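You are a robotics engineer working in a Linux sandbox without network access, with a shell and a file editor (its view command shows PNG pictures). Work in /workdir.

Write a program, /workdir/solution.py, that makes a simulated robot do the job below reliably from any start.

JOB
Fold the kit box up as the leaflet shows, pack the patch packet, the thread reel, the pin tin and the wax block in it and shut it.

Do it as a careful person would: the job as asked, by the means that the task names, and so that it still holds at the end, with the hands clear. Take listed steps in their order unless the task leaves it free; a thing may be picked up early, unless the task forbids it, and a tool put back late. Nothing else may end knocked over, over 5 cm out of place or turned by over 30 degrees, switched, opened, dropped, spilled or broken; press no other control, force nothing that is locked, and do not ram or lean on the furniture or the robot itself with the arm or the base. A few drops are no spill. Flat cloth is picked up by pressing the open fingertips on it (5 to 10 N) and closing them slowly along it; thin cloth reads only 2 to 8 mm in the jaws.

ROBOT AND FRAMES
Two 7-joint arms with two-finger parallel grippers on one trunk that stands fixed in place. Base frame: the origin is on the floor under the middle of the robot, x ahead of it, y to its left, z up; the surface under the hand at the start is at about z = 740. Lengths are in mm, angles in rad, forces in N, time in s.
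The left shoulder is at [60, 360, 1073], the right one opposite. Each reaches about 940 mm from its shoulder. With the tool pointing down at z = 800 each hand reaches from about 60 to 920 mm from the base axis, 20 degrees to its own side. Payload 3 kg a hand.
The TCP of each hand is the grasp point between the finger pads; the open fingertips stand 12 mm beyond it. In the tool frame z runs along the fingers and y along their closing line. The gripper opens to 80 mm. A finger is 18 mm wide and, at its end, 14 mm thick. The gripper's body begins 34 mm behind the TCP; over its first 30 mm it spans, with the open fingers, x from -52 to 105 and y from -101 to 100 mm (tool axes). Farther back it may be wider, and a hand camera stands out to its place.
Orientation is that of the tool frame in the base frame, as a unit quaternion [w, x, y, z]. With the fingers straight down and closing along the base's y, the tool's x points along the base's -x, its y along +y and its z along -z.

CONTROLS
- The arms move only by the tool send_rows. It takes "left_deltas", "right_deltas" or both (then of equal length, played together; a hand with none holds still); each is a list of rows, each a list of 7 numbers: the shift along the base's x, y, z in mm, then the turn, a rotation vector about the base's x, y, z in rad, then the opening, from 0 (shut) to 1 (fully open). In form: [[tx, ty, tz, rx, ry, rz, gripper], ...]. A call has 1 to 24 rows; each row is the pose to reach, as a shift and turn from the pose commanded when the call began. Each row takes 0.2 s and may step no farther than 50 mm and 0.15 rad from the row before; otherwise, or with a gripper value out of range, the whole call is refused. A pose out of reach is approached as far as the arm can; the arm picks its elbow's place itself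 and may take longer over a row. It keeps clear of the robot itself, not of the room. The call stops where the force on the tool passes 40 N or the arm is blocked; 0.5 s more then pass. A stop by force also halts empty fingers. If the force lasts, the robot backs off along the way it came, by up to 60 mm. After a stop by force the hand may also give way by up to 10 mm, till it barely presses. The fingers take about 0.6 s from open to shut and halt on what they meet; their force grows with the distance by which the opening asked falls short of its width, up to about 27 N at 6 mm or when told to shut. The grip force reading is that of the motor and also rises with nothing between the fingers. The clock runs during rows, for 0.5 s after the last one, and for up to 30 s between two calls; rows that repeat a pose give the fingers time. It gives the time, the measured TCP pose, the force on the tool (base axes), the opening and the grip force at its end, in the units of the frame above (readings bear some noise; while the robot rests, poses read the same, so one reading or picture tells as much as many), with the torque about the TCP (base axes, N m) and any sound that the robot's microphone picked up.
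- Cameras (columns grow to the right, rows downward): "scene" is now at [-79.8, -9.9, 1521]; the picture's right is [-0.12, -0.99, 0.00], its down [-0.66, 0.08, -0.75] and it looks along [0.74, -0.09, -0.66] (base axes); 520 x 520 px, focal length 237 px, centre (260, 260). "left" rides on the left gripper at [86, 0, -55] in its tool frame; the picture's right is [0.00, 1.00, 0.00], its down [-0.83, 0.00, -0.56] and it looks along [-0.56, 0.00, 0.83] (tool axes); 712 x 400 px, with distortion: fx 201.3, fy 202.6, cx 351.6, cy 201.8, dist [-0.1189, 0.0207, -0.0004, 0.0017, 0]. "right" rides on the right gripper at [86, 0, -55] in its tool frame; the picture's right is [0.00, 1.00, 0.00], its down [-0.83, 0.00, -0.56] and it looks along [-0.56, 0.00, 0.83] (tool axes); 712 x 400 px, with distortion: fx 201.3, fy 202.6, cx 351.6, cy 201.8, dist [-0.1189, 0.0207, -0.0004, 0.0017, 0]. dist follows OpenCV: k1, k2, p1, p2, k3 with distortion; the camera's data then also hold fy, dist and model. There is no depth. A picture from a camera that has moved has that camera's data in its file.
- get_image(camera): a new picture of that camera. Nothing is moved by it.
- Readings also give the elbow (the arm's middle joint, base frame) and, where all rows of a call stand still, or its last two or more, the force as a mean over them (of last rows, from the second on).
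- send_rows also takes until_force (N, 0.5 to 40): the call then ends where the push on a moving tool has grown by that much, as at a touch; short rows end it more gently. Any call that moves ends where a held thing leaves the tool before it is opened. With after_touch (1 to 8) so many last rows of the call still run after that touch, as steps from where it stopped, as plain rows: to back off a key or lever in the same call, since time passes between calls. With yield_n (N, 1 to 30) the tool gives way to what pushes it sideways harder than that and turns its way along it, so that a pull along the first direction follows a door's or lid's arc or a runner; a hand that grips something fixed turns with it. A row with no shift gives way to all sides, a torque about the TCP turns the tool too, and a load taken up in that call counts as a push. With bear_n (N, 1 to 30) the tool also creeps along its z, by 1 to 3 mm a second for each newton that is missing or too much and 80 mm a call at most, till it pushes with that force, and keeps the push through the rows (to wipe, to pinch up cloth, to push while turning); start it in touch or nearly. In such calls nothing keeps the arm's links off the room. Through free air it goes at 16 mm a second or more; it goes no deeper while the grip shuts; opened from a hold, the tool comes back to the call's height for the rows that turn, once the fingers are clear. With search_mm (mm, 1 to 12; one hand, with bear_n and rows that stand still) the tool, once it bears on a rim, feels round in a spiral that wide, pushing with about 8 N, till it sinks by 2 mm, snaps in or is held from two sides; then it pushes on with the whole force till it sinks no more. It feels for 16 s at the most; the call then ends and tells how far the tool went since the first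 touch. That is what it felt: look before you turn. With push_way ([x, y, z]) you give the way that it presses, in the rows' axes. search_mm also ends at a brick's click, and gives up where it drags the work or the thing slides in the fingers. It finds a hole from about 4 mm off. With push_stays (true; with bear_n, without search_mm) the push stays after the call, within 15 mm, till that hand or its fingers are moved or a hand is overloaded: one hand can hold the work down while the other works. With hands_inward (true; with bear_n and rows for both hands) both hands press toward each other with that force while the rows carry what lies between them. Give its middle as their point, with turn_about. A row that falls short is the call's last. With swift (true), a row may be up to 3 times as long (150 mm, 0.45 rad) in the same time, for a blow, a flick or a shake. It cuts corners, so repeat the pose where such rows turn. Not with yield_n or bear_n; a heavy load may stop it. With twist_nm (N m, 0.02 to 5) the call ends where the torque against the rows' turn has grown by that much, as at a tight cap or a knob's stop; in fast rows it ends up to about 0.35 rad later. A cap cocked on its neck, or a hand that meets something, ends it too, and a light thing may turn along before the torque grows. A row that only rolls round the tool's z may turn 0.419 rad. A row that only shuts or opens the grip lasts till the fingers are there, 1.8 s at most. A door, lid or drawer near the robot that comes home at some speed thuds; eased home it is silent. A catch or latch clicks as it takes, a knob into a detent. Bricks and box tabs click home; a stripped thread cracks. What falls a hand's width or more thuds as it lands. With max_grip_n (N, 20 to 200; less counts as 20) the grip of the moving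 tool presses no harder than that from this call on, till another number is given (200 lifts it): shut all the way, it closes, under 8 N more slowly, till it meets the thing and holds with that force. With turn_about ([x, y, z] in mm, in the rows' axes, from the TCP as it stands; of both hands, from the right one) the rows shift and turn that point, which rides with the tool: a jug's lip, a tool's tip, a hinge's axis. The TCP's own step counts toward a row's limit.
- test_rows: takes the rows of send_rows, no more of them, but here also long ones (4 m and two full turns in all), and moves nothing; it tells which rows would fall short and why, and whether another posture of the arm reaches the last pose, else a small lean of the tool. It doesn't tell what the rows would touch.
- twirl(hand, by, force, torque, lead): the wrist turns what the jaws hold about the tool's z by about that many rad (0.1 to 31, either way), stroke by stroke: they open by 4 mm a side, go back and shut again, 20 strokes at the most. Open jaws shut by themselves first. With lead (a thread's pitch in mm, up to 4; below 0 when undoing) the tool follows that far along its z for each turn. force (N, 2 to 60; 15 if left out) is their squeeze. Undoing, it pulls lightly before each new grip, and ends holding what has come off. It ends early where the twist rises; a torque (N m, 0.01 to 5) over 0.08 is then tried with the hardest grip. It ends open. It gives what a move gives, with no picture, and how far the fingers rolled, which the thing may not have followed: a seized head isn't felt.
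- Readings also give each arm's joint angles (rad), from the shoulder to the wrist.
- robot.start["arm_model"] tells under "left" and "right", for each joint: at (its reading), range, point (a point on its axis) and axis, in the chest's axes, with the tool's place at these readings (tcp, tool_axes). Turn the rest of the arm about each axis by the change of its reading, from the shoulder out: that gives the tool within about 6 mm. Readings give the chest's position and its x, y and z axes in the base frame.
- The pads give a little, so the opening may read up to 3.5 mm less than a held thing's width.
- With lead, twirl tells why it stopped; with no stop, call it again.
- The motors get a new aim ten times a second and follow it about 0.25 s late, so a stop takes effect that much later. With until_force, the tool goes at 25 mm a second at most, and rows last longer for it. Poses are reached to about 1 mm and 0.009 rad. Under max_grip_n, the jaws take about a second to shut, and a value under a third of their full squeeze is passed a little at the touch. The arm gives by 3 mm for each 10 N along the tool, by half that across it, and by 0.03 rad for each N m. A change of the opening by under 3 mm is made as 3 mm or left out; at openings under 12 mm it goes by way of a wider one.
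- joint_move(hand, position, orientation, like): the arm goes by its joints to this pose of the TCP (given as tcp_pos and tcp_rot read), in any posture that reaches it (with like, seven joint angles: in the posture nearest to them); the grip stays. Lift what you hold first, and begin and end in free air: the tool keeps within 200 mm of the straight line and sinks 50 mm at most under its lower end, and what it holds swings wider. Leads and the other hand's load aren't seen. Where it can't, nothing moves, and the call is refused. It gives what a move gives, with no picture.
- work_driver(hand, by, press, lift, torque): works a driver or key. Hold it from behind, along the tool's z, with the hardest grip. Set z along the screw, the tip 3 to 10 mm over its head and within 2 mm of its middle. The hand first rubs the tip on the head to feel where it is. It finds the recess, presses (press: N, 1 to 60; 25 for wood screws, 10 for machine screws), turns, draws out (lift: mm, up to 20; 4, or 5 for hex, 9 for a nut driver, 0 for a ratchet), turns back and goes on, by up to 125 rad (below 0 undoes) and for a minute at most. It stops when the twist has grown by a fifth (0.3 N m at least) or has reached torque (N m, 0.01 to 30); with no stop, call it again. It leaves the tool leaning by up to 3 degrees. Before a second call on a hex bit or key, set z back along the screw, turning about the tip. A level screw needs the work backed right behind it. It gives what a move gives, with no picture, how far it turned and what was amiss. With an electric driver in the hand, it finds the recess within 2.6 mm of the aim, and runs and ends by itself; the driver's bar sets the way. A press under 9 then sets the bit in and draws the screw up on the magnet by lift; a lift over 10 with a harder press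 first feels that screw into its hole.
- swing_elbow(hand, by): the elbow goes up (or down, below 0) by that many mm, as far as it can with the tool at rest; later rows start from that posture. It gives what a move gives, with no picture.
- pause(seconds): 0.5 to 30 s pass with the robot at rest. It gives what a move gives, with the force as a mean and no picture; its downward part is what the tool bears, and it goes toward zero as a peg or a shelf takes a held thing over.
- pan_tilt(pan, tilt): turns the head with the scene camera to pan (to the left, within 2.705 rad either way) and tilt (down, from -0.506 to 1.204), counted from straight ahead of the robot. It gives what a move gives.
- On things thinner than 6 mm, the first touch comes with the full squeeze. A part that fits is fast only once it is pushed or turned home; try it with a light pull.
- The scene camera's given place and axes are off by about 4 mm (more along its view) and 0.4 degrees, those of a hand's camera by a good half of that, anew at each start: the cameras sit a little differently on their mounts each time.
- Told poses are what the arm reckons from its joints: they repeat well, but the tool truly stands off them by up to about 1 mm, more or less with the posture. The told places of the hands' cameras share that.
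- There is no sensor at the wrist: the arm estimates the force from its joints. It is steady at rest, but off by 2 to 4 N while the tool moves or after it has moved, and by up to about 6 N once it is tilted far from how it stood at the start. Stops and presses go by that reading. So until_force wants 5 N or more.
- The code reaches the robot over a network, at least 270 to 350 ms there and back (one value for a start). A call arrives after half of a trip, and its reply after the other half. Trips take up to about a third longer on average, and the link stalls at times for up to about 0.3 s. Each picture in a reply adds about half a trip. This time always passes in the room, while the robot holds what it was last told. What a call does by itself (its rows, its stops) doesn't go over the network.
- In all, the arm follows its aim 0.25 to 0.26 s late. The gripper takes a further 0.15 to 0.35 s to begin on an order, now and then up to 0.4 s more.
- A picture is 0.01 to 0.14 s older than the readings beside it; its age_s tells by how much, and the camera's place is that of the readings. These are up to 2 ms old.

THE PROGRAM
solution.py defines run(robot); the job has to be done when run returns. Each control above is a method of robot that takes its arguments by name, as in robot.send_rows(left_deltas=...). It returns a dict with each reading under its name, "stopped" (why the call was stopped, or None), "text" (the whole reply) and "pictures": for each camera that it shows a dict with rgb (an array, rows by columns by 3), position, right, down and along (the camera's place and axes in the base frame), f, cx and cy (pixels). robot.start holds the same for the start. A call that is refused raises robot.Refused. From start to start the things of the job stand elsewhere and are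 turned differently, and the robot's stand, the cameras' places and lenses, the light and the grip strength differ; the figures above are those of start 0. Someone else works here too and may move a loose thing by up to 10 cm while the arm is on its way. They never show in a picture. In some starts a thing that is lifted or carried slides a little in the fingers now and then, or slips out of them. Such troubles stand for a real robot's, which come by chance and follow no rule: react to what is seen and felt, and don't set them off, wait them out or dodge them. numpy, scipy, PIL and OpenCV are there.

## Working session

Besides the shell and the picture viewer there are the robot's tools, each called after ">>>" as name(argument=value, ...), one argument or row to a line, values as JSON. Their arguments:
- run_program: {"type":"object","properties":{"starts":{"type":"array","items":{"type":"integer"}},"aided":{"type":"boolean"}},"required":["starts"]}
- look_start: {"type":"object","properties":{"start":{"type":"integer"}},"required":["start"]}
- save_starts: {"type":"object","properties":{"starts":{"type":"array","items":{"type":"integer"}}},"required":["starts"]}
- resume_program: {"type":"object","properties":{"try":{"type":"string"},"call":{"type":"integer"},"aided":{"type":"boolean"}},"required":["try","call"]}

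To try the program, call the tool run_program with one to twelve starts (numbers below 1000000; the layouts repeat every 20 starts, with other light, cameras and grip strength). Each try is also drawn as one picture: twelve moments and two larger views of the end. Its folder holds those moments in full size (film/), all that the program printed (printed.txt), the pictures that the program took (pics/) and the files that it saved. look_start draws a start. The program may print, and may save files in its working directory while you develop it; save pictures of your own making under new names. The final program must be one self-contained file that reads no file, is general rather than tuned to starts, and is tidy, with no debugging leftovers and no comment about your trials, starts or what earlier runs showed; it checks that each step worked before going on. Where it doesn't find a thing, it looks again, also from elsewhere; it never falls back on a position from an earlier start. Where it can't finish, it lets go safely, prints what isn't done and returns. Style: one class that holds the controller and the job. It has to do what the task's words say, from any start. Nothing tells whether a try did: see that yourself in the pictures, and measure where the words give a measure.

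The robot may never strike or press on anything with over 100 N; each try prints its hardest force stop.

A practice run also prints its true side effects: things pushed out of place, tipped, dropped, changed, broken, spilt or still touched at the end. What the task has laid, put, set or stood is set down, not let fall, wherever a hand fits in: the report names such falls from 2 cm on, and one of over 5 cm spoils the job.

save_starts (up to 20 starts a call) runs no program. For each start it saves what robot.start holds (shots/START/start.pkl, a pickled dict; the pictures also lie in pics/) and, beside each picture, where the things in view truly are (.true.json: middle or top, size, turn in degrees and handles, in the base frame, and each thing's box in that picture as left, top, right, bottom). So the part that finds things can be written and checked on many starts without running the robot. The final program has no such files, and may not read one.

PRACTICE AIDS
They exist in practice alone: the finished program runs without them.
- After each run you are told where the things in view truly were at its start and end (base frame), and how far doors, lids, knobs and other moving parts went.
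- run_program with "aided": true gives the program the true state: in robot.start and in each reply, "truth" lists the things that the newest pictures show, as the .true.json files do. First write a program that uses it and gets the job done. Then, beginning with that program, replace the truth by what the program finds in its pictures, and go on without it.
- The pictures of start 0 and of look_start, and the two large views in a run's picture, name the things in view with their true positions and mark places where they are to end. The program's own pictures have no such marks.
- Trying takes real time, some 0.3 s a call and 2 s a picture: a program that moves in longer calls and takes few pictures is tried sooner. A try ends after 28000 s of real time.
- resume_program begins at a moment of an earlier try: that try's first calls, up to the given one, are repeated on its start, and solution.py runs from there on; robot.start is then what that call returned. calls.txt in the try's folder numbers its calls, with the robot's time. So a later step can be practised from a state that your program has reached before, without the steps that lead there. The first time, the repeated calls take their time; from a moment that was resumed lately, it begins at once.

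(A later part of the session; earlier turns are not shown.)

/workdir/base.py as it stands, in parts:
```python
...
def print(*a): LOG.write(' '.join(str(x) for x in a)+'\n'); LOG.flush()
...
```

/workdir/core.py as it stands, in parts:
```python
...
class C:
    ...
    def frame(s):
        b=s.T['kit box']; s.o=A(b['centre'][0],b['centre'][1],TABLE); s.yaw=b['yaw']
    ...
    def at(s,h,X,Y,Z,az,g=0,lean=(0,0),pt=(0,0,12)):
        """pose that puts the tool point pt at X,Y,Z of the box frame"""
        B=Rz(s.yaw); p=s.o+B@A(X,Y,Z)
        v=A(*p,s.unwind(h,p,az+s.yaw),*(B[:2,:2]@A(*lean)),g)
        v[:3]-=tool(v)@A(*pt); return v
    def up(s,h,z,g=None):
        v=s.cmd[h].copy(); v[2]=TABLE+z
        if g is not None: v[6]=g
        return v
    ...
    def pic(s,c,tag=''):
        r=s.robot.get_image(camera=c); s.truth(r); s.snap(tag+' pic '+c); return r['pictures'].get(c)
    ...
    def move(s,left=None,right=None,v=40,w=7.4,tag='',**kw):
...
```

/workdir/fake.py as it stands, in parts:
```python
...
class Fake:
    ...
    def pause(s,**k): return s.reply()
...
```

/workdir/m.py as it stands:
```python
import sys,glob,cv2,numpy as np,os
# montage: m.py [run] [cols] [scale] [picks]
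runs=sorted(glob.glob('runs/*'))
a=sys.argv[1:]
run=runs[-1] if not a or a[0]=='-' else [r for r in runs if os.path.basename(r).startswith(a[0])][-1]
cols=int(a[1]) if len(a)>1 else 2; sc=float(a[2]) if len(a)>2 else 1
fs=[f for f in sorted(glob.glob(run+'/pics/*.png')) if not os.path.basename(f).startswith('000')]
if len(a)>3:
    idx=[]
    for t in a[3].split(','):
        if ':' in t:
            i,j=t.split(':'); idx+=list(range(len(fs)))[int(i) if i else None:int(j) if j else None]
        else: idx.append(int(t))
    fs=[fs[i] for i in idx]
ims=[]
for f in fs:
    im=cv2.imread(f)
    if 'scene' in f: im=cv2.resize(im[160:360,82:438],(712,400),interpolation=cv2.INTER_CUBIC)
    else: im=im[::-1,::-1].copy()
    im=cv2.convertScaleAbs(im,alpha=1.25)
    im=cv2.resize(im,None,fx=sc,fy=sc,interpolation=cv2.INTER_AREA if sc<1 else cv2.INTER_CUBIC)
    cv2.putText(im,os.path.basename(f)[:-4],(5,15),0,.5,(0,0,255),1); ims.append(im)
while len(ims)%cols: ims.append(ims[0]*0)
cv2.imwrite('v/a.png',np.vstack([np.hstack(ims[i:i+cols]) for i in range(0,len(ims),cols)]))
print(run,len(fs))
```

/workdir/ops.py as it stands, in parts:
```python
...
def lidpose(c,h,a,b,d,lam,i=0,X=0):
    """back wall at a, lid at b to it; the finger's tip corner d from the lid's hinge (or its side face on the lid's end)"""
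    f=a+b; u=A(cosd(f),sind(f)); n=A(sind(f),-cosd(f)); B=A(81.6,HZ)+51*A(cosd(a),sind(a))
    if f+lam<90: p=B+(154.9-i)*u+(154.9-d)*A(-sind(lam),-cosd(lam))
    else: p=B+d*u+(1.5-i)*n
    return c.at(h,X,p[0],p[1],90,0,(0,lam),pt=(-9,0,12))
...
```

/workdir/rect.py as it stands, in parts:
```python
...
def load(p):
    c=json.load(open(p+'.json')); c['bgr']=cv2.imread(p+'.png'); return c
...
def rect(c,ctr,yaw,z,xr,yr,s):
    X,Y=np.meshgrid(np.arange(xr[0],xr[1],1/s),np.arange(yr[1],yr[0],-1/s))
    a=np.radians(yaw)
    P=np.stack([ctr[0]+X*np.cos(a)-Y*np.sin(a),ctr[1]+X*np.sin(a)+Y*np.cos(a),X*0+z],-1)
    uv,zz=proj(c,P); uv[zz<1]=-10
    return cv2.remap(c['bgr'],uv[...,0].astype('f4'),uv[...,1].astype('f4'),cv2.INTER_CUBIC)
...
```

```bash
cd /workdir && ./L | sed 's/WT=77//; s/IW=102//; s/FW=90//; s/RLW=10[34]//; s/LLW=90//'; python3 m.py - 2 0.9
```

```text
 # 0 pic right box[481, 46] y180.0  RBE=91  LF=28 LBE=91 RS=89 LS=88 
over r tcp[-0.1 271.7 35.8] e[-0.1 -0.3 1. ] F[-2.7 2.8 4.4] # 1 over box[481, 46] y180.0 LF=138  RBE=91  LBE=91 RS=89 LS=88 
rel r tcp[-0. 325.4 101.4] e[-0. 0.4 -0.6] F[-1.5 1.7 1.7] # 2 rel box[481, 46] y180.0  LF=72 RBE=91  LBE=91 RS=89 LS=88 
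 # 3 pic left box[481, 47] y180.0  LF=72   LS=88 RS=89   LBE=91
hold l tcp[0. -91.4 61. ] e[0. -1. 1.9] F[2.5 0.7 12.4] # 4 hold box[481, 47] y180.0    LF=72 LS=88 RS=89   LBE=91
pinch r tcp[-81.7 229. 32.2] e[0.3 0. 0.2] F[-1.1 0.5 0.8] w=2.7 # 5 pinch box[481, 47] y180.0     LF=72 LS=88 RS=89 LBE=91
60 r tcp[-82.8 130.2 144.4] e[-0.8 1.3 0. ] F[0.7 4.4 0.7] w=2.7 # 6 60 box[482, 46] y-180.0 t1     L=4 LF=72 LBE=91 LS=89 RS=89 BW=56
free r tcp[-82. 213.3 185.3] e[-0. 0.2 -0.9] F[0.5 0.8 -2. ] w=29.8 # 7 free box[481, 47] y-180.0     LS=89 RS=89 LF=72 LBE=91 RBE=91
90 r tcp[-0.1 98.3 144.5] e[-0.1 0.4 -0.1] F[-2.1 2.7 1.9] # 8 90 box[482, 46] y-180.0  L=9   LF=72   BW=84 LS=89 RS=89
d40 r tcp[-0.4 95.7 94.8] e[-0.4 0.1 0.2] F[-2. 3. -0.2] # 9 d40 box[482, 46] y-180.0    L=6 BW=89 RBE=91 LBE=91   LF=72
60 r tcp[-0.3 63.3 78.5] e[-0.3 0.7 0.4] F[-2.2 4.5 2.3] # 10 60 box[482, 46] y180.0    L=60 BW=90 LF=72 RBE=91 LBE=91  
65 r tcp[-0.3 61.6 76.9] e[-0.3 1. 0.8] F[0.5 5.7 1.7] # 11 65 box[482, 46] y180.0    LF=72 L=65 BW=91 RBE=91 LBE=91  
left off l tcp[0.1 -125.2 96.5] e[0.1 -0.7 -3.4] F[-0.8 2.5 -3.4] # 12 left off box[482, 48] y-180.0 L=64 LF=72 BW=90  RBE=91 LBE=91    
 # 13 pic left box[482, 48] y-180.0 L=64 LF=72 BW=90  RBE=91 LBE=91    
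-92,96 l tcp[-0.3 -106.9 96.6] e[-0.3 -0.4 -3.3] F[0.4 0.3 -2.9] -92,96 r tcp[-0.2 60.3 77.1] e[-0.2 -0.3 1. ] F[-0.6 1.3 3.1] # 14 -92,96 box[482, 48] y-180.0 LF=72 L=64  BW=90   RBE=91 LBE=91  
-84,95 l tcp[0.3 -99.3 95.7] e[0.3 -0.8 -3.2] F[-0.7 0.5 -3.8] -84,95 r tcp[-0.2 60.1 76.7] e[-0.2 -0.1 1.5] F[-0.8 0.1 4.1] # 15 -84,95 box[482, 48] y-180.0 LF=72  L=66 BW=90   RBE=91 LBE=91  
-76,93 l tcp[0.1 -91.6 93.8] e[0.1 -1.1 -3.1] F[0.6 -0.9 -3.6] -76,93 r tcp[-0.2 60. 76.6] e[-0.2 0.2 2.3] F[0.1 1.2 5.7] # 16 -76,93 box[482, 48] y-180.0 LF=80  L=66 BW=90   RBE=91 LBE=91  
-68,90 l tcp[0.4 -83.4 91. ] e[0.4 -0.9 -2.9] F[2. -2.2 -2.9] -68,90 r tcp[-0.4 60.4 74.4] e[-0.4 0.9 0.6] F[-1.3 3.4 3.7] # 17 -68,90 box[482, 48] y-180.0 LF=90  BW=89 L=74   RBE=91 LBE=91  
-64,86 l tcp[0.4 -79.8 87.1] e[0.4 -1.3 -2.8] F[1.8 -2.4 -3.1] -64,86 r tcp[-0.3 61. 75.1] e[-0.3 1.7 1.7] F[-1.1 4.9 5.4] # 18 -64,86 box[482, 48] y-180.0 LF=106  L=72 BW=89   RBE=91 LBE=91  
-64,78 l tcp[0.7 -79.8 79.5] e[0.7 -1.3 -2.4] F[0.7 0.1 -1.5] -64,78 r tcp[-0.4 59.9 74.6] e[-0.4 1.2 2.6] F[-0.3 4.3 7.7] # 19 -64,78 box[482, 48] y-180.0 LF=111   BW=90 L=73  RBE=91 LBE=91  
-66,70 l tcp[0.1 -82.2 71.1] e[0.1 -1.7 -2.8] F[1.8 0.7 -2.4] -66,70 r tcp[-0.4 59.2 73.3] e[-0.4 1.3 3.1] F[-0.2 4. 9.5] # 20 -66,70 box[482, 48] y-180.0 LF=111    BW=90 L=78 RBE=91 LBE=91  
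 # 21 pic left box[482, 48] y-180.0 LF=111    BW=90 L=78 LBE=91   RS=89
 # 22 pic scene box[482, 48] y-180.0 LF=111   BW=90 L=78 LBE=91   RS=89
runs/037_start10 5
```

```bash
cd /workdir && cat > e2.py <<'E'
def run(robot):
    c=C(robot); c.frame(); L,R='left','right'
    P=lambda *a,**k:lidpose(c,R,*a,**k)
    def Q(b,i=1,d=38): return P(90,b,d,np.interp(b,[0,40,65,90],[45,45,25,0]),i)
    c.cmd[R]=Q(65,7.5)
    c.move(right=[Q(75,4)],v=2,tag='75')
    G=lambda y,z:c.at(L,0,y,z,270,0,(0,-38),pt=(-9,0,12))
    c.move(left=[G(-76,73),G(-110,80),G(-140,110)],v=5,tag='left off')
    for b,i in ((80,4),(85,4),(90,3),(90,6)): c.move(right=[Q(b,i)],v=2,tag=f'{b}')
    c.pic(L)
    c.move(right=[Q(90,-3),Q(90,-20)],v=2,tag='off'); c.move(right=[c.up(R,150)]); c.pic(L)
    for k in range(3): robot.pause(seconds=20); c.pic(L)
    c.pic('scene')
E
cat core.py ops.py e2.py > solution.py; tail -1 runs/037_start10/calls.txt
```

```text
243 637.8 s get_image
```

>>> resume_program(
  try="037_start10",
  call=243,
  aided=true,
)

```text
start 10: the program ran to its end; ended at 720 s after 17 calls; force stops 0; side effects: none; picture: runs/038_start10/film.png
truly, at the start (base frame, mm): kit box middle [600.0, -53.0, 741.0], turned 161.0 degrees; patch packet middle [672.0, 293.0, 750.0], turned 21.0 degrees; kit box inside top [599.0, -55.0, 743.0], turned 161.0 degrees; thread reel middle [442.0, 164.0, 754.0], turned -60.0 degrees; pin tin middle [540.0, 354.0, 749.0], turned -16.0 degrees; wax block middle [595.0, 202.0, 749.0], turned -26.0 degrees; kit box left back ear middle [671.0, -191.0, 741.0], turned to 0.0 degrees (shut 90.0, open 0.0); kit box back wall middle [565.0, -155.0, 741.0], turned to -0.0 degrees (shut 90.0, open 0.0); kit box left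 lid wing middle [627.0, -287.0, 741.0], turned to 0.0 degrees (shut 90.0, open 0.0); kit box left side middle [706.0, -90.0, 741.0], turned to 0.0 degrees (shut 90.0, open 0.0); kit box lid middle [532.0, -251.0, 741.0], turned to 0.0 degrees (shut 90.0, open 0.0); kit box right front ear middle [529.0, 85.0, 741.0], turned to -0.0 degrees (shut 90.0, open 0.0); kit box right back ear middle [459.0, -118.0, 741.0], turned to 0.0 degrees (shut 90.0, open 0.0); box leaflet middle [894.0, -45.0, 873.0], turned -88.0 degrees; kit box right lid wing middle [435.0, -221.0, 741.0], turned to 0.0 degrees (shut 90.0, open 0.0); kit box left front ear middle [741.0, 12.0, 741.0], turned to -0.0 degrees (shut 90.0, open 0.0)
truly, at the end (base frame, mm): kit box middle [482.0, 48.0, 741.0], turned -180.0 degrees; patch packet middle [672.0, 293.0, 750.0], turned 21.0 degrees; thread reel middle [442.0, 164.0, 754.0], turned -60.0 degrees; pin tin middle [540.0, 354.0, 749.0], turned -16.0 degrees; wax block middle [595.0, 202.0, 749.0], turned -26.0 degrees; kit box wall top middle [482.0, 127.0, 793.0], turned to 76.7 degrees (shut 90.0, open 0.0); kit box lid middle [482.0, 41.0, 792.0], turned to 92.8 degrees (shut 90.0, open 0.0); kit box front wall middle [482.0, 130.0, 767.0], turned to 89.6 degrees (shut 90.0, open 0.0); kit box inner wall middle [482.0, 123.0, 769.0], turned to 102.3 degrees (shut 90.0, open 0.0); kit box back wall middle [482.0, -34.0, 767.0], turned to 87.6 degrees (shut 90.0, open 0.0); kit box right side middle [395.0, 48.0, 767.0], turned to 89.6 degrees (shut 90.0, open 0.0); kit box left side middle [569.0, 48.0, 767.0], turned to 89.6 degrees (shut 90.0, open 0.0); folded teal t-shirt middle [444.0, 586.0, 791.0], turned -90.0 degrees; folded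 teal t-shirt middle [434.0, 586.0, 750.0], turned -91.0 degrees; folded teal t-shirt middle [446.0, 592.0, 771.0], turned -89.0 degrees; box leaflet middle [894.0, -45.0, 873.0], turned -88.0 degrees
truly, parts that move: kit box left back ear turns from 90 (shut) to 0 (open) degrees: 0 at the start, 0 to 92.6 on the way, 90.3 at the end; kit box back wall turns from 90 (shut) to 0 (open) degrees: -0 at the start, -0 to 90.6 on the way, 87.6 at the end; kit box left lid wing turns from 90 (shut) to 0 (open) degrees: 0 at the start, 0 to 90.3 on the way, 90.2 at the end; kit box left side turns from 90 (shut) to 0 (open) degrees: 0 at the start, 0 to 89.6 on the way, 89.6 at the end; kit box lid turns from 90 (shut) to 0 (open) degrees: 0 at the start, -0.9 to 92.8 on the way, 92.8 at the end; kit box right front ear turns from 90 (shut) to 0 (open) degrees: -0 at the start, -0 to -0 on the way, -0 at the end; kit box right back ear turns from 90 (shut) to 0 (open) degrees: 0 at the start, 0 to 91.8 on the way, 89.6 at the end; kit box right lid wing turns from 90 (shut) to 0 (open) degrees: 0 at the start, 0 to 103.5 on the way, 103.3 at the end
```

```bash
cd /workdir && ./L | sed 's/WT=77//; s/IW=102//; s/FW=90//; s/RLW=10[34]//; s/LLW=90//'; python3 m.py - 2 0.9 0,1,4,5
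```

```text
75 r tcp[0.6 58.1 72. ] e[0.6 2.1 2.8] F[1.3 3.8 8. ] # 0 75 box[482, 48] y-180.0  LF=110 BW=89 L=79 RBE=91 LBE=91   RS=89 LS=89
left off l tcp[0.2 -153.9 113.7] e[0.2 0.6 -0.2] F[-1.2 1.1 -4.9] # 1 left off box[482, 48] y-180.0 BW=89 L=83 RBE=91 LBE=91    LF=95 RS=89 LS=89
80 r tcp[0.4 55.8 68.6] e[0.4 1.1 1.7] F[2.2 2.6 9. ] # 2 80 box[482, 48] y-180.0 BW=90 L=87 RBE=91 LBE=92    RS=89 LF=92 LS=89
85 r tcp[0.4 54.3 67. ] e[0.4 0.8 2.5] F[1.5 3.5 7.9] # 3 85 box[482, 48] y-180.0 BW=90 L=90 RBE=91 LBE=92    RS=89 LS=89 LF=90
90 r tcp[0.3 53.3 65.7] e[0.3 0.7 2.7] F[1.1 0.5 6.7] # 4 90 box[482, 48] y-180.0 BW=90 L=91 RBE=91 LBE=92    RS=89 LS=89 LF=89
90 r tcp[0.2 52.7 65.1] e[0.2 0.1 5.1] F[2.4 -0. 13.7] # 5 90 box[482, 48] y-180.0 BW=90 L=92 RBE=92 LBE=93    RS=90 LS=90 LF=88
 # 6 pic left box[482, 48] y-180.0 BW=90 L=92 RBE=92 LBE=93    RS=90 LS=90  LF=88
off r tcp[0.3 53.7 85.5] e[0.3 1.1 -0.5] F[-1.1 0. 0.8] # 7 off box[482, 48] y-180.0 L=93 BW=88 RBE=90 LBE=90     RS=90 LF=87 LS=90
 # 8 pic left box[482, 48] y-180.0  L=93  LF=87 BW=88 RBE=90 LBE=90   RS=90 LS=90
 # 9 pic left box[482, 48] y-180.0  L=93  LF=87 BW=88 RBE=90 LBE=90   RS=90 LS=90
 # 10 pic left box[482, 48] y-180.0  L=93  LF=87 BW=88 RBE=90 LBE=90   RS=90 LS=90
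 # 11 pic left box[482, 48] y-180.0  L=93  LF=87 BW=88 RBE=90 LBE=90   RS=90 LS=90
 # 12 pic scene box[482, 48] y-180.0  L=93   LF=87 BW=88 RBE=90 LBE=90  
runs/038_start10 4
```

View /workdir/v/a.png

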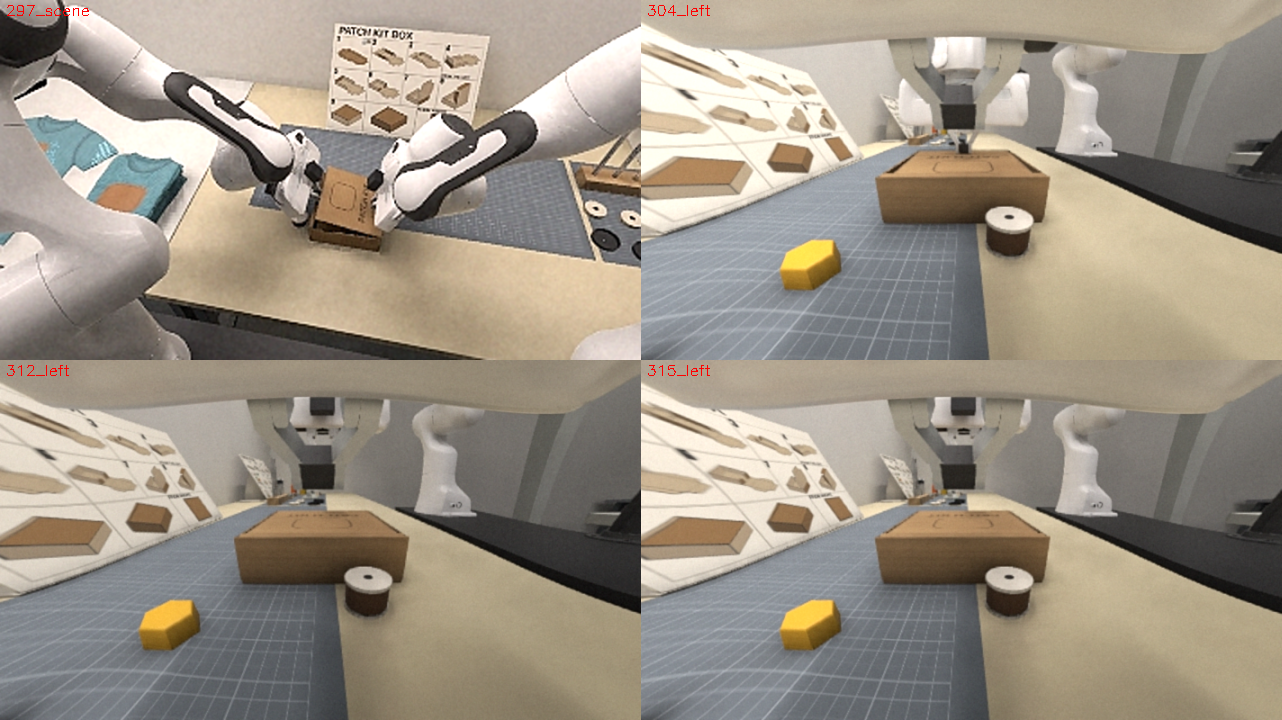

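```bash
cd /workdir && cp runs/037_start10/solution.py dev037.py && cp runs/038_start10/solution.py dev038.py && ls shots shots/3 shots/3/pics && cat rect.py && python3 - <<'E'
import json,glob,numpy as np
for s in range(20):
    T={}
    for f in glob.glob(f'shots/{s}/**/*.true.json',recursive=True):
        d=json.load(open(f)); d=d if isinstance(d,list) else d.get('things',d)
        for t in d: T.setdefault(t['name'],t)
    o=f'{s:2d}'
    for n in ('kit box','patch packet','thread reel','pin tin','wax block','box leaflet'):
        t=T.get(n)
        o+=' | '+(f"{t['centre'][0]:.0f},{t['centre'][1]:.0f},{t.get('yaw',0):.0f}" if t else '?')
    print(o, [T[n]['size'] for n in('patch packet','thread reel','pin tin','wax block') if n in T] if s<3 else '')
    if s in(0,5,13): print('    ',[(n,t['centre'][:2]) for n,t in T.items() if not n.startswith('kit box')])
E
```

```text
shots:
0
1
10
11
12
13
14
15
16
17
18
19
2
3
4
5
6
7
8
9

shots/3:
pics
start.pkl

shots/3/pics:
000_left.json
000_left.png
000_left.true.json
000_right.json
000_right.png
000_right.true.json
000_scene.json
000_scene.png
000_scene.true.json
import json,numpy as np,cv2
def load(p):
    c=json.load(open(p+'.json')); c['bgr']=cv2.imread(p+'.png'); return c
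def proj(c,P):
    d=P-np.array(c['position']); z=d@np.array(c['along']); x=d@np.array(c['right'])/z; y=d@np.array(c['down'])/z
    if 'dist' in c:
        k1,k2,p1,p2,k3=c['dist']; r=x*x+y*y; g=1+k1*r+k2*r*r+k3*r**3
        x,y=x*g+2*p1*x*y+p2*(r+2*x*x), y*g+p1*(r+2*y*y)+2*p2*x*y
    return np.stack([c['cx']+c['f']*x,c['cy']+c.get('fy',c['f'])*y],-1),z
def rect(c,ctr,yaw,z,xr,yr,s):
    X,Y=np.meshgrid(np.arange(xr[0],xr[1],1/s),np.arange(yr[1],yr[0],-1/s))
    a=np.radians(yaw)
    P=np.stack([ctr[0]+X*np.cos(a)-Y*np.sin(a),ctr[1]+X*np.sin(a)+Y*np.cos(a),X*0+z],-1)
    uv,zz=proj(c,P); uv[zz<1]=-10
    return cv2.remap(c['bgr'],uv[...,0].astype('f4'),uv[...,1].astype('f4'),cv2.INTER_CUBIC)
if __name__=='__main__':
    ims=[]
    for n in (15,17,20):
        c=load(f'runs/002_start0/pics/{n:03d}_right')
        im=rect(c,(633.8,-253.3),177.8,742.5,(-160,160),(-210,350),2)
        im=np.clip(im*1.4,0,255).astype('u1')
        for x in range(-150,160,50): cv2.line(im,((x+160)*2,0),((x+160)*2,10),(0,0,255)); cv2.putText(im,str(x),((x+160)*2,22),0,.4,(0,0,255))
        for y in range(-200,350,50): cv2.line(im,(0,(350-y)*2),(10,(350-y)*2),(0,0,255)); cv2.putText(im,str(y),(12,(350-y)*2),0,.4,(0,0,255))
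        ims.append(im)
    cv2.imwrite('v/a.png',np.hstack(ims))
 0 | 634,-253,178 | 681,34,-129 | 564,45,-8 | 501,125,-60 | 400,19,-99 | ? [[125.0, 46.0, 20.0], [40.0, 40.0, 28.0], [58.0, 36.0, 19.0], [36.0, 42.0, 18.0]]
     [('patch packet', [681.0, 34.0]), ('thread reel', [564.0, 45.0]), ('pin tin', [501.0, 125.0]), ('wax block', [400.0, 19.0]), ('folded teal t-shirt', [444.0, 436.0])]
 1 | 678,-190,176 | 643,196,-51 | 534,-10,-151 | 650,69,-70 | 408,36,68 | ? [[125.0, 46.0, 20.0], [40.0, 40.0, 28.0], [58.0, 36.0, 19.0], [36.0, 42.0, 18.0]]
 2 | 539,-228,69 | 884,69,-38 | 736,159,-106 | 732,-21,77 | 655,180,19 | ? [[125.0, 46.0, 20.0], [40.0, 40.0, 28.0], [58.0, 36.0, 19.0], [36.0, 42.0, 18.0]]
 3 | 643,-188,155 | 726,141,-122 | 441,36,9 | 842,64,102 | 631,133,-120 | ? 
 4 | 578,-199,-168 | 548,143,126 | 423,37,-85 | 803,70,112 | 667,85,106 | ? 
 5 | 634,-109,-174 | 697,225,-1 | 542,154,151 | 869,196,60 | 788,310,27 | ? 
     [('patch packet', [697.0, 225.0]), ('thread reel', [542.0, 154.0]), ('pin tin', [869.0, 196.0]), ('wax block', [788.0, 310.0]), ('folded teal t-shirt', [494.0, 586.0])]
 6 | 559,-195,-180 | 662,205,136 | 769,146,178 | 583,79,34 | 483,57,143 | ? 
 7 | 437,-201,-179 | 705,141,144 | 605,13,-72 | 690,5,-85 | 612,253,-32 | ? 
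 8 | 527,-164,87 | 744,-2,-5 | 619,37,60 | 532,30,-78 | 634,106,-67 | 873,-335,-89 
 9 | 620,-66,-175 | 753,273,155 | 530,175,-63 | 560,326,4 | 673,410,-42 | ? 
10 | 600,-53,161 | 672,293,21 | 442,164,-60 | 540,354,-16 | 595,202,-26 | 894,-45,-88 
11 | 587,-146,-157 | 818,261,-39 | 658,316,-10 | 732,123,31 | 702,197,-52 | ? 
12 | 591,-235,127 | 759,102,-50 | 444,-36,-137 | 644,123,-84 | 505,79,90 | ? 
13 | 569,-270,146 | 766,135,143 | 684,18,-34 | 578,71,-53 | 604,-14,155 | ? 
     [('patch packet', [766.0, 135.0]), ('thread reel', [684.0, 18.0]), ('pin tin', [578.0, 71.0]), ('wax block', [604.0, -14.0]), ('folded teal t-shirt', [444.0, 436.0])]
14 | 567,-225,155 | 696,59,134 | 755,203,-113 | 515,112,87 | 763,-80,91 | ? 
15 | 553,-28,-156 | 810,256,88 | 479,226,116 | 660,358,83 | 676,179,19 | ? 
16 | 520,-172,-146 | 400,95,79 | 778,104,102 | 535,119,-164 | 520,212,-26 | ? 
17 | 606,-115,161 | 770,181,-88 | 635,187,-86 | 842,-86,161 | 687,106,50 | ? 
18 | 564,-88,155 | 692,237,-77 | 412,159,-73 | 814,211,-23 | 604,294,95 | ? 
19 | 547,-131,154 | 705,174,154 | 688,60,-122 | 580,129,110 | 430,77,99 | ? 
```

```bash
cd /workdir && python3 - <<'E'
import cv2,numpy as np
from rect import *
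ims=[]
for s in range(20):
    c=load(f'shots/{s}/pics/000_scene')
    im=rect(c,(600,0),-90,745,(-560,620),(-420,420),0.3)
    cv2.putText(im,str(s),(3,14),0,.5,(0,0,255),1); ims.append(im)
cv2.imwrite('v/a.png',np.vstack([np.hstack(ims[i:i+4]) for i in range(0,20,4)]))
E
```

```text
(no output)
```

View /workdir/v/a.png

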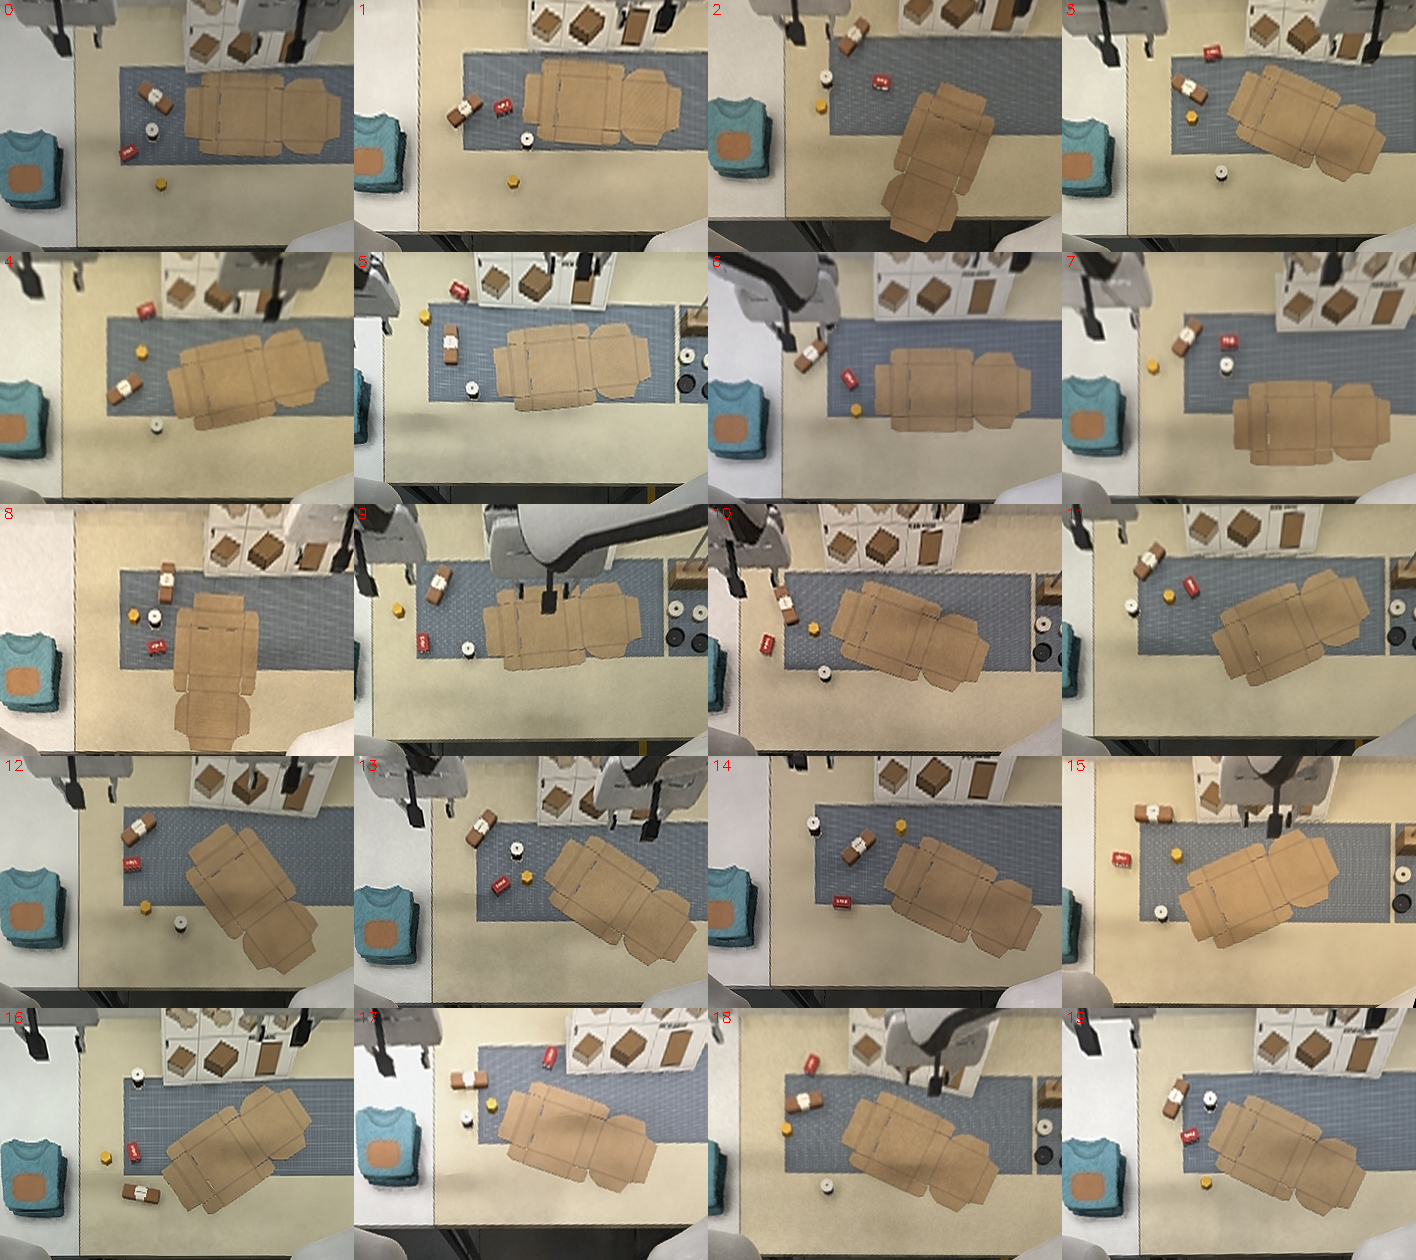

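```bash
cd /workdir && ls runs | tr '\n' ' '; for r in 025 026 027 028 029 030; do echo "== $r"; awk '/^def run/{p=1} p' runs/${r}*/solution.py | tail -22; done; cat srch.py | head -40
```

```text
002_start0 003_start6 004_start6 005_start6 006_start6 007_start6 008_start8 009_start8 010_start8 011_start8 012_start8 013_start2 014_start2 015_start2 016_start10 017_start10 018_start10 019_start10 019_start17 019_start18 020_start10 021_start10 022_start10 023_start10 024_start10 025_start10 026_start10 027_start10 028_start10 029_start10 030_start10 031_start10 032_start10 033_start10 034_start10 035_start10 036_start10 037_start10 038_start10 == 025
def run(robot):
    c=C(robot); c.pic('left'); c.frame(); h='left'
    rehold(c,'right',-55,95,180,80,z=90); c.frame()
    front(c,'left')
    c.pic('left')
== 026
def run(robot):
    c=C(robot); c.pic('left'); c.frame(); h='left'
    front(c,'left','right')
    c.pic('left')
== 027
def run(robot):
    c=C(robot); c.pic('left'); c.frame(); h='left'
    def test(top,secs,s=1):
        n=A(s,0); along=A(0,-55); L=51.3; hinge=86.5; r=41
        def P(d,z): return c.at(h,*(n*(d+14)+along),z,270,0,(0,-6))
        push=lambda t:P(hinge+r*cosd(t)+1.5*sind(t),HZ+r*sind(t)-1.5*cosd(t))
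        c.move(**{h:[P(hinge+30,80),P(hinge+30,42)]})
        c.move(**{h:[push(t) for t in np.arange(top,75,-7)[::-1]]},v=8,tag=f'over{top}')
        for _ in range(secs//30): c.robot.pause(seconds=30)
        c.move(**{h:[push(top)]},tag=f'held{secs}')
        c.move(**{h:[push(t) for t in np.arange(top,85,-10)]+[P(hinge+30,42)]},v=14,tag='rel')
    test(139,0); test(139,30); test(139,60); test(150,0); test(160,0); test(150,60)
== 028
def run(robot):
    c=C(robot); c.pic('left'); c.frame(); h='left'
    def test(top,secs,s=1):
        n=A(s,0); along=A(0,-55); L=51.3; hinge=86.5; r=43
        def P(d,z): return c.at(h,*(n*(d+14)+along),z,270,0,(0,-6))
        push=lambda t:P(hinge+r*cosd(t)+1.5*sind(t),HZ+r*sind(t)-1.5*cosd(t))
        c.move(**{h:[c.up(h,100),P(hinge+30,88),P(hinge+30,42)]})
        c.move(**{h:[push(t) for t in np.arange(146,75,-7)[::-1]]+[push(t) for t in np.linspace(148,top,12)]},v=8,tag=f'over{top}')
        if secs: c.robot.pause(seconds=secs)
        c.move(**{h:[push(top)]},tag=f'held{secs}')
        c.move(**{h:[push(t) for t in np.arange(top,85,-10)]+[P(hinge+30,42)]},v=14,tag='rel')
    test(164,4,-1); test(172,4,1)
    c.move(left=[c.up(h,110)]); c.pic(h)
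    rehold(c,'right',0,165,0,80,z=40)
    ear(c,h,-1,-1,140); c.pic('left')
    ear(c,h,1,-1,140); c.pic('left')
    c.move(left=[c.at('left',0,-220,120,270),c.at('left',18,-220,120,360)])
    rehold(c,'right',-55,95,180,80,z=90); c.pic('left'); c.frame()
    front(c,'left','right')
    c.pic('left')
== 029
def run(robot):
    c=C(robot); c.pic('left'); c.frame(); h='left'
    rehold(c,'right',0,165,0,80,z=40)
    ear(c,h,-1,-1,162); 
    ear(c,h,1,-1,162); c.pic('left')
    c.move(left=[c.at('left',0,-220,120,270),c.at('left',18,-220,120,360)])
    rehold(c,'right',-55,95,180,80,z=90); c.pic('left'); c.frame()
    front(c,'left','right')
    c.pic('left')
== 030
def run(robot):
    c=C(robot); c.frame(); h='left'; X=18
    c.cmd[h]=c.at(h,X,-81.5,14,0,14)
    for z in (12,9,6,3,0,-2):
        c.move(**{h:[c.at(h,X,-85,z,0,14)]*3},v=1.5,tag=f'down{z}')
    c.pic(h)
    c.move(**{h:[c.at(h,X,-78.3,0,0,0)]*4},v=3,tag='squeeze')
    c.move(**{h:[c.at(h,X,-78.3,9,0,0)]+[c.at(h,X,-78.3,9,0,14)]*3+[c.at(h,X,-78.3,9,0,40)]*2+[c.at(h,X,-78.3,100,0,40)]},v=10,tag='rel')
    c.pic('left')
import os,sys,pickle,itertools,numpy as np
sys.path.insert(0,'/workdir'); import kin
os.makedirs('/tmp/fk',exist_ok=True); os.chdir('/tmp/fk'); import core
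from core import *
from multiprocessing import Pool
d=pickle.load(open('/workdir/shots/6/start.pkl','rb'))
c0=C(type('R',(),{'start':d})())
Q0={h:np.array(d[h+'_joint angles']) for h in SH}; V0={h:c0.cmd[h].copy() for h in SH}
OTHER={'left':'right','right':'left'}
def reach(h,v,q=None,a=None):
    q=Q0[h] if q is None else q; a=V0[h] if a is None else a
    n=int(max(np.linalg.norm((v-a)[:3])/70,abs(v[3]-a[3])/30,np.hypot(*(v-a)[4:6])/12))+1
    for k in range(1,n+1): u=a+(v-a)*k/n; q,e,m=kin.ik(h,q,u[:3],tool(u))
    S=kin.spheres(h,q,v[6]); al=np.vstack([S[0],S[2]])
    leaf=((745-al[:,0])*0.82+(al[:,2]-740)*0.57-al[:,3]).min()
    return dict(q=q,v=v,S=S,own=min(60 if e<1 else -50,(m-.05)*300,leaf+10,(q[5]-.05)*300))
def seq(h,vs):
    out=[]; q=a=None
    for v in vs: r=reach(h,v,q,a); q,a=r['q'],v; out.append(r)
    return out
def clear(a,b):
    a,b=a['S'],b['S']
    return min(kin.gap(np.vstack(a[:2]),np.vstack(b[:2]))+10,kin.gap(a[2],np.vstack(b)),kin.gap(b[2],np.vstack(a)))
def bestpair(W,H,ok=lambda a,b:True):
    B=(-999,)
    for kw,w in W.items():
        ow=min(r['own'] for r in w)
        if ow<=B[0]: continue
        for kh,hh in H.items():
            if kw[0]==kh[0] or not ok(kw,kh) or min(ow,hh['own'])<=B[0]: continue
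            s=min(ow,hh['own'],*[clear(r,hh) for r in w])
            if s>B[0]: B=(round(s),kw,kh)
    return B
def job(p):
    c=c0; c.o=A(p[0],p[1],740); c.yaw=p[2]; out={}
    for s in (1,-1):
        W={(h[0],az,Y):seq(h,[c.at(h,s*151,Y,0,az),c.at(h,s*112,Y,37,az)]) for h in SH for az in(90,270) for Y in(200,250)}
        H={(h[0],Y,lx,ly):reach(h,c.at(h,-25*s,Y,3,90+90*s,0,(-s*lx,ly))) for h in SH for Y in(185,230,275) for lx,ly in((0,0),(20,0),(12,15),(12,-15))}
        out['wing%+d'%s]=bestpair(W,H,lambda w,k:(w[2]-132.6)/(k[1]-132.6)<1.6)
    W={(h[0],az,X):seq(h,[c.at(h,X,354,0,az),c.at(h,X,315,37,az)]) for h in SH for az in(0,180) for X in(-40,40)}
```

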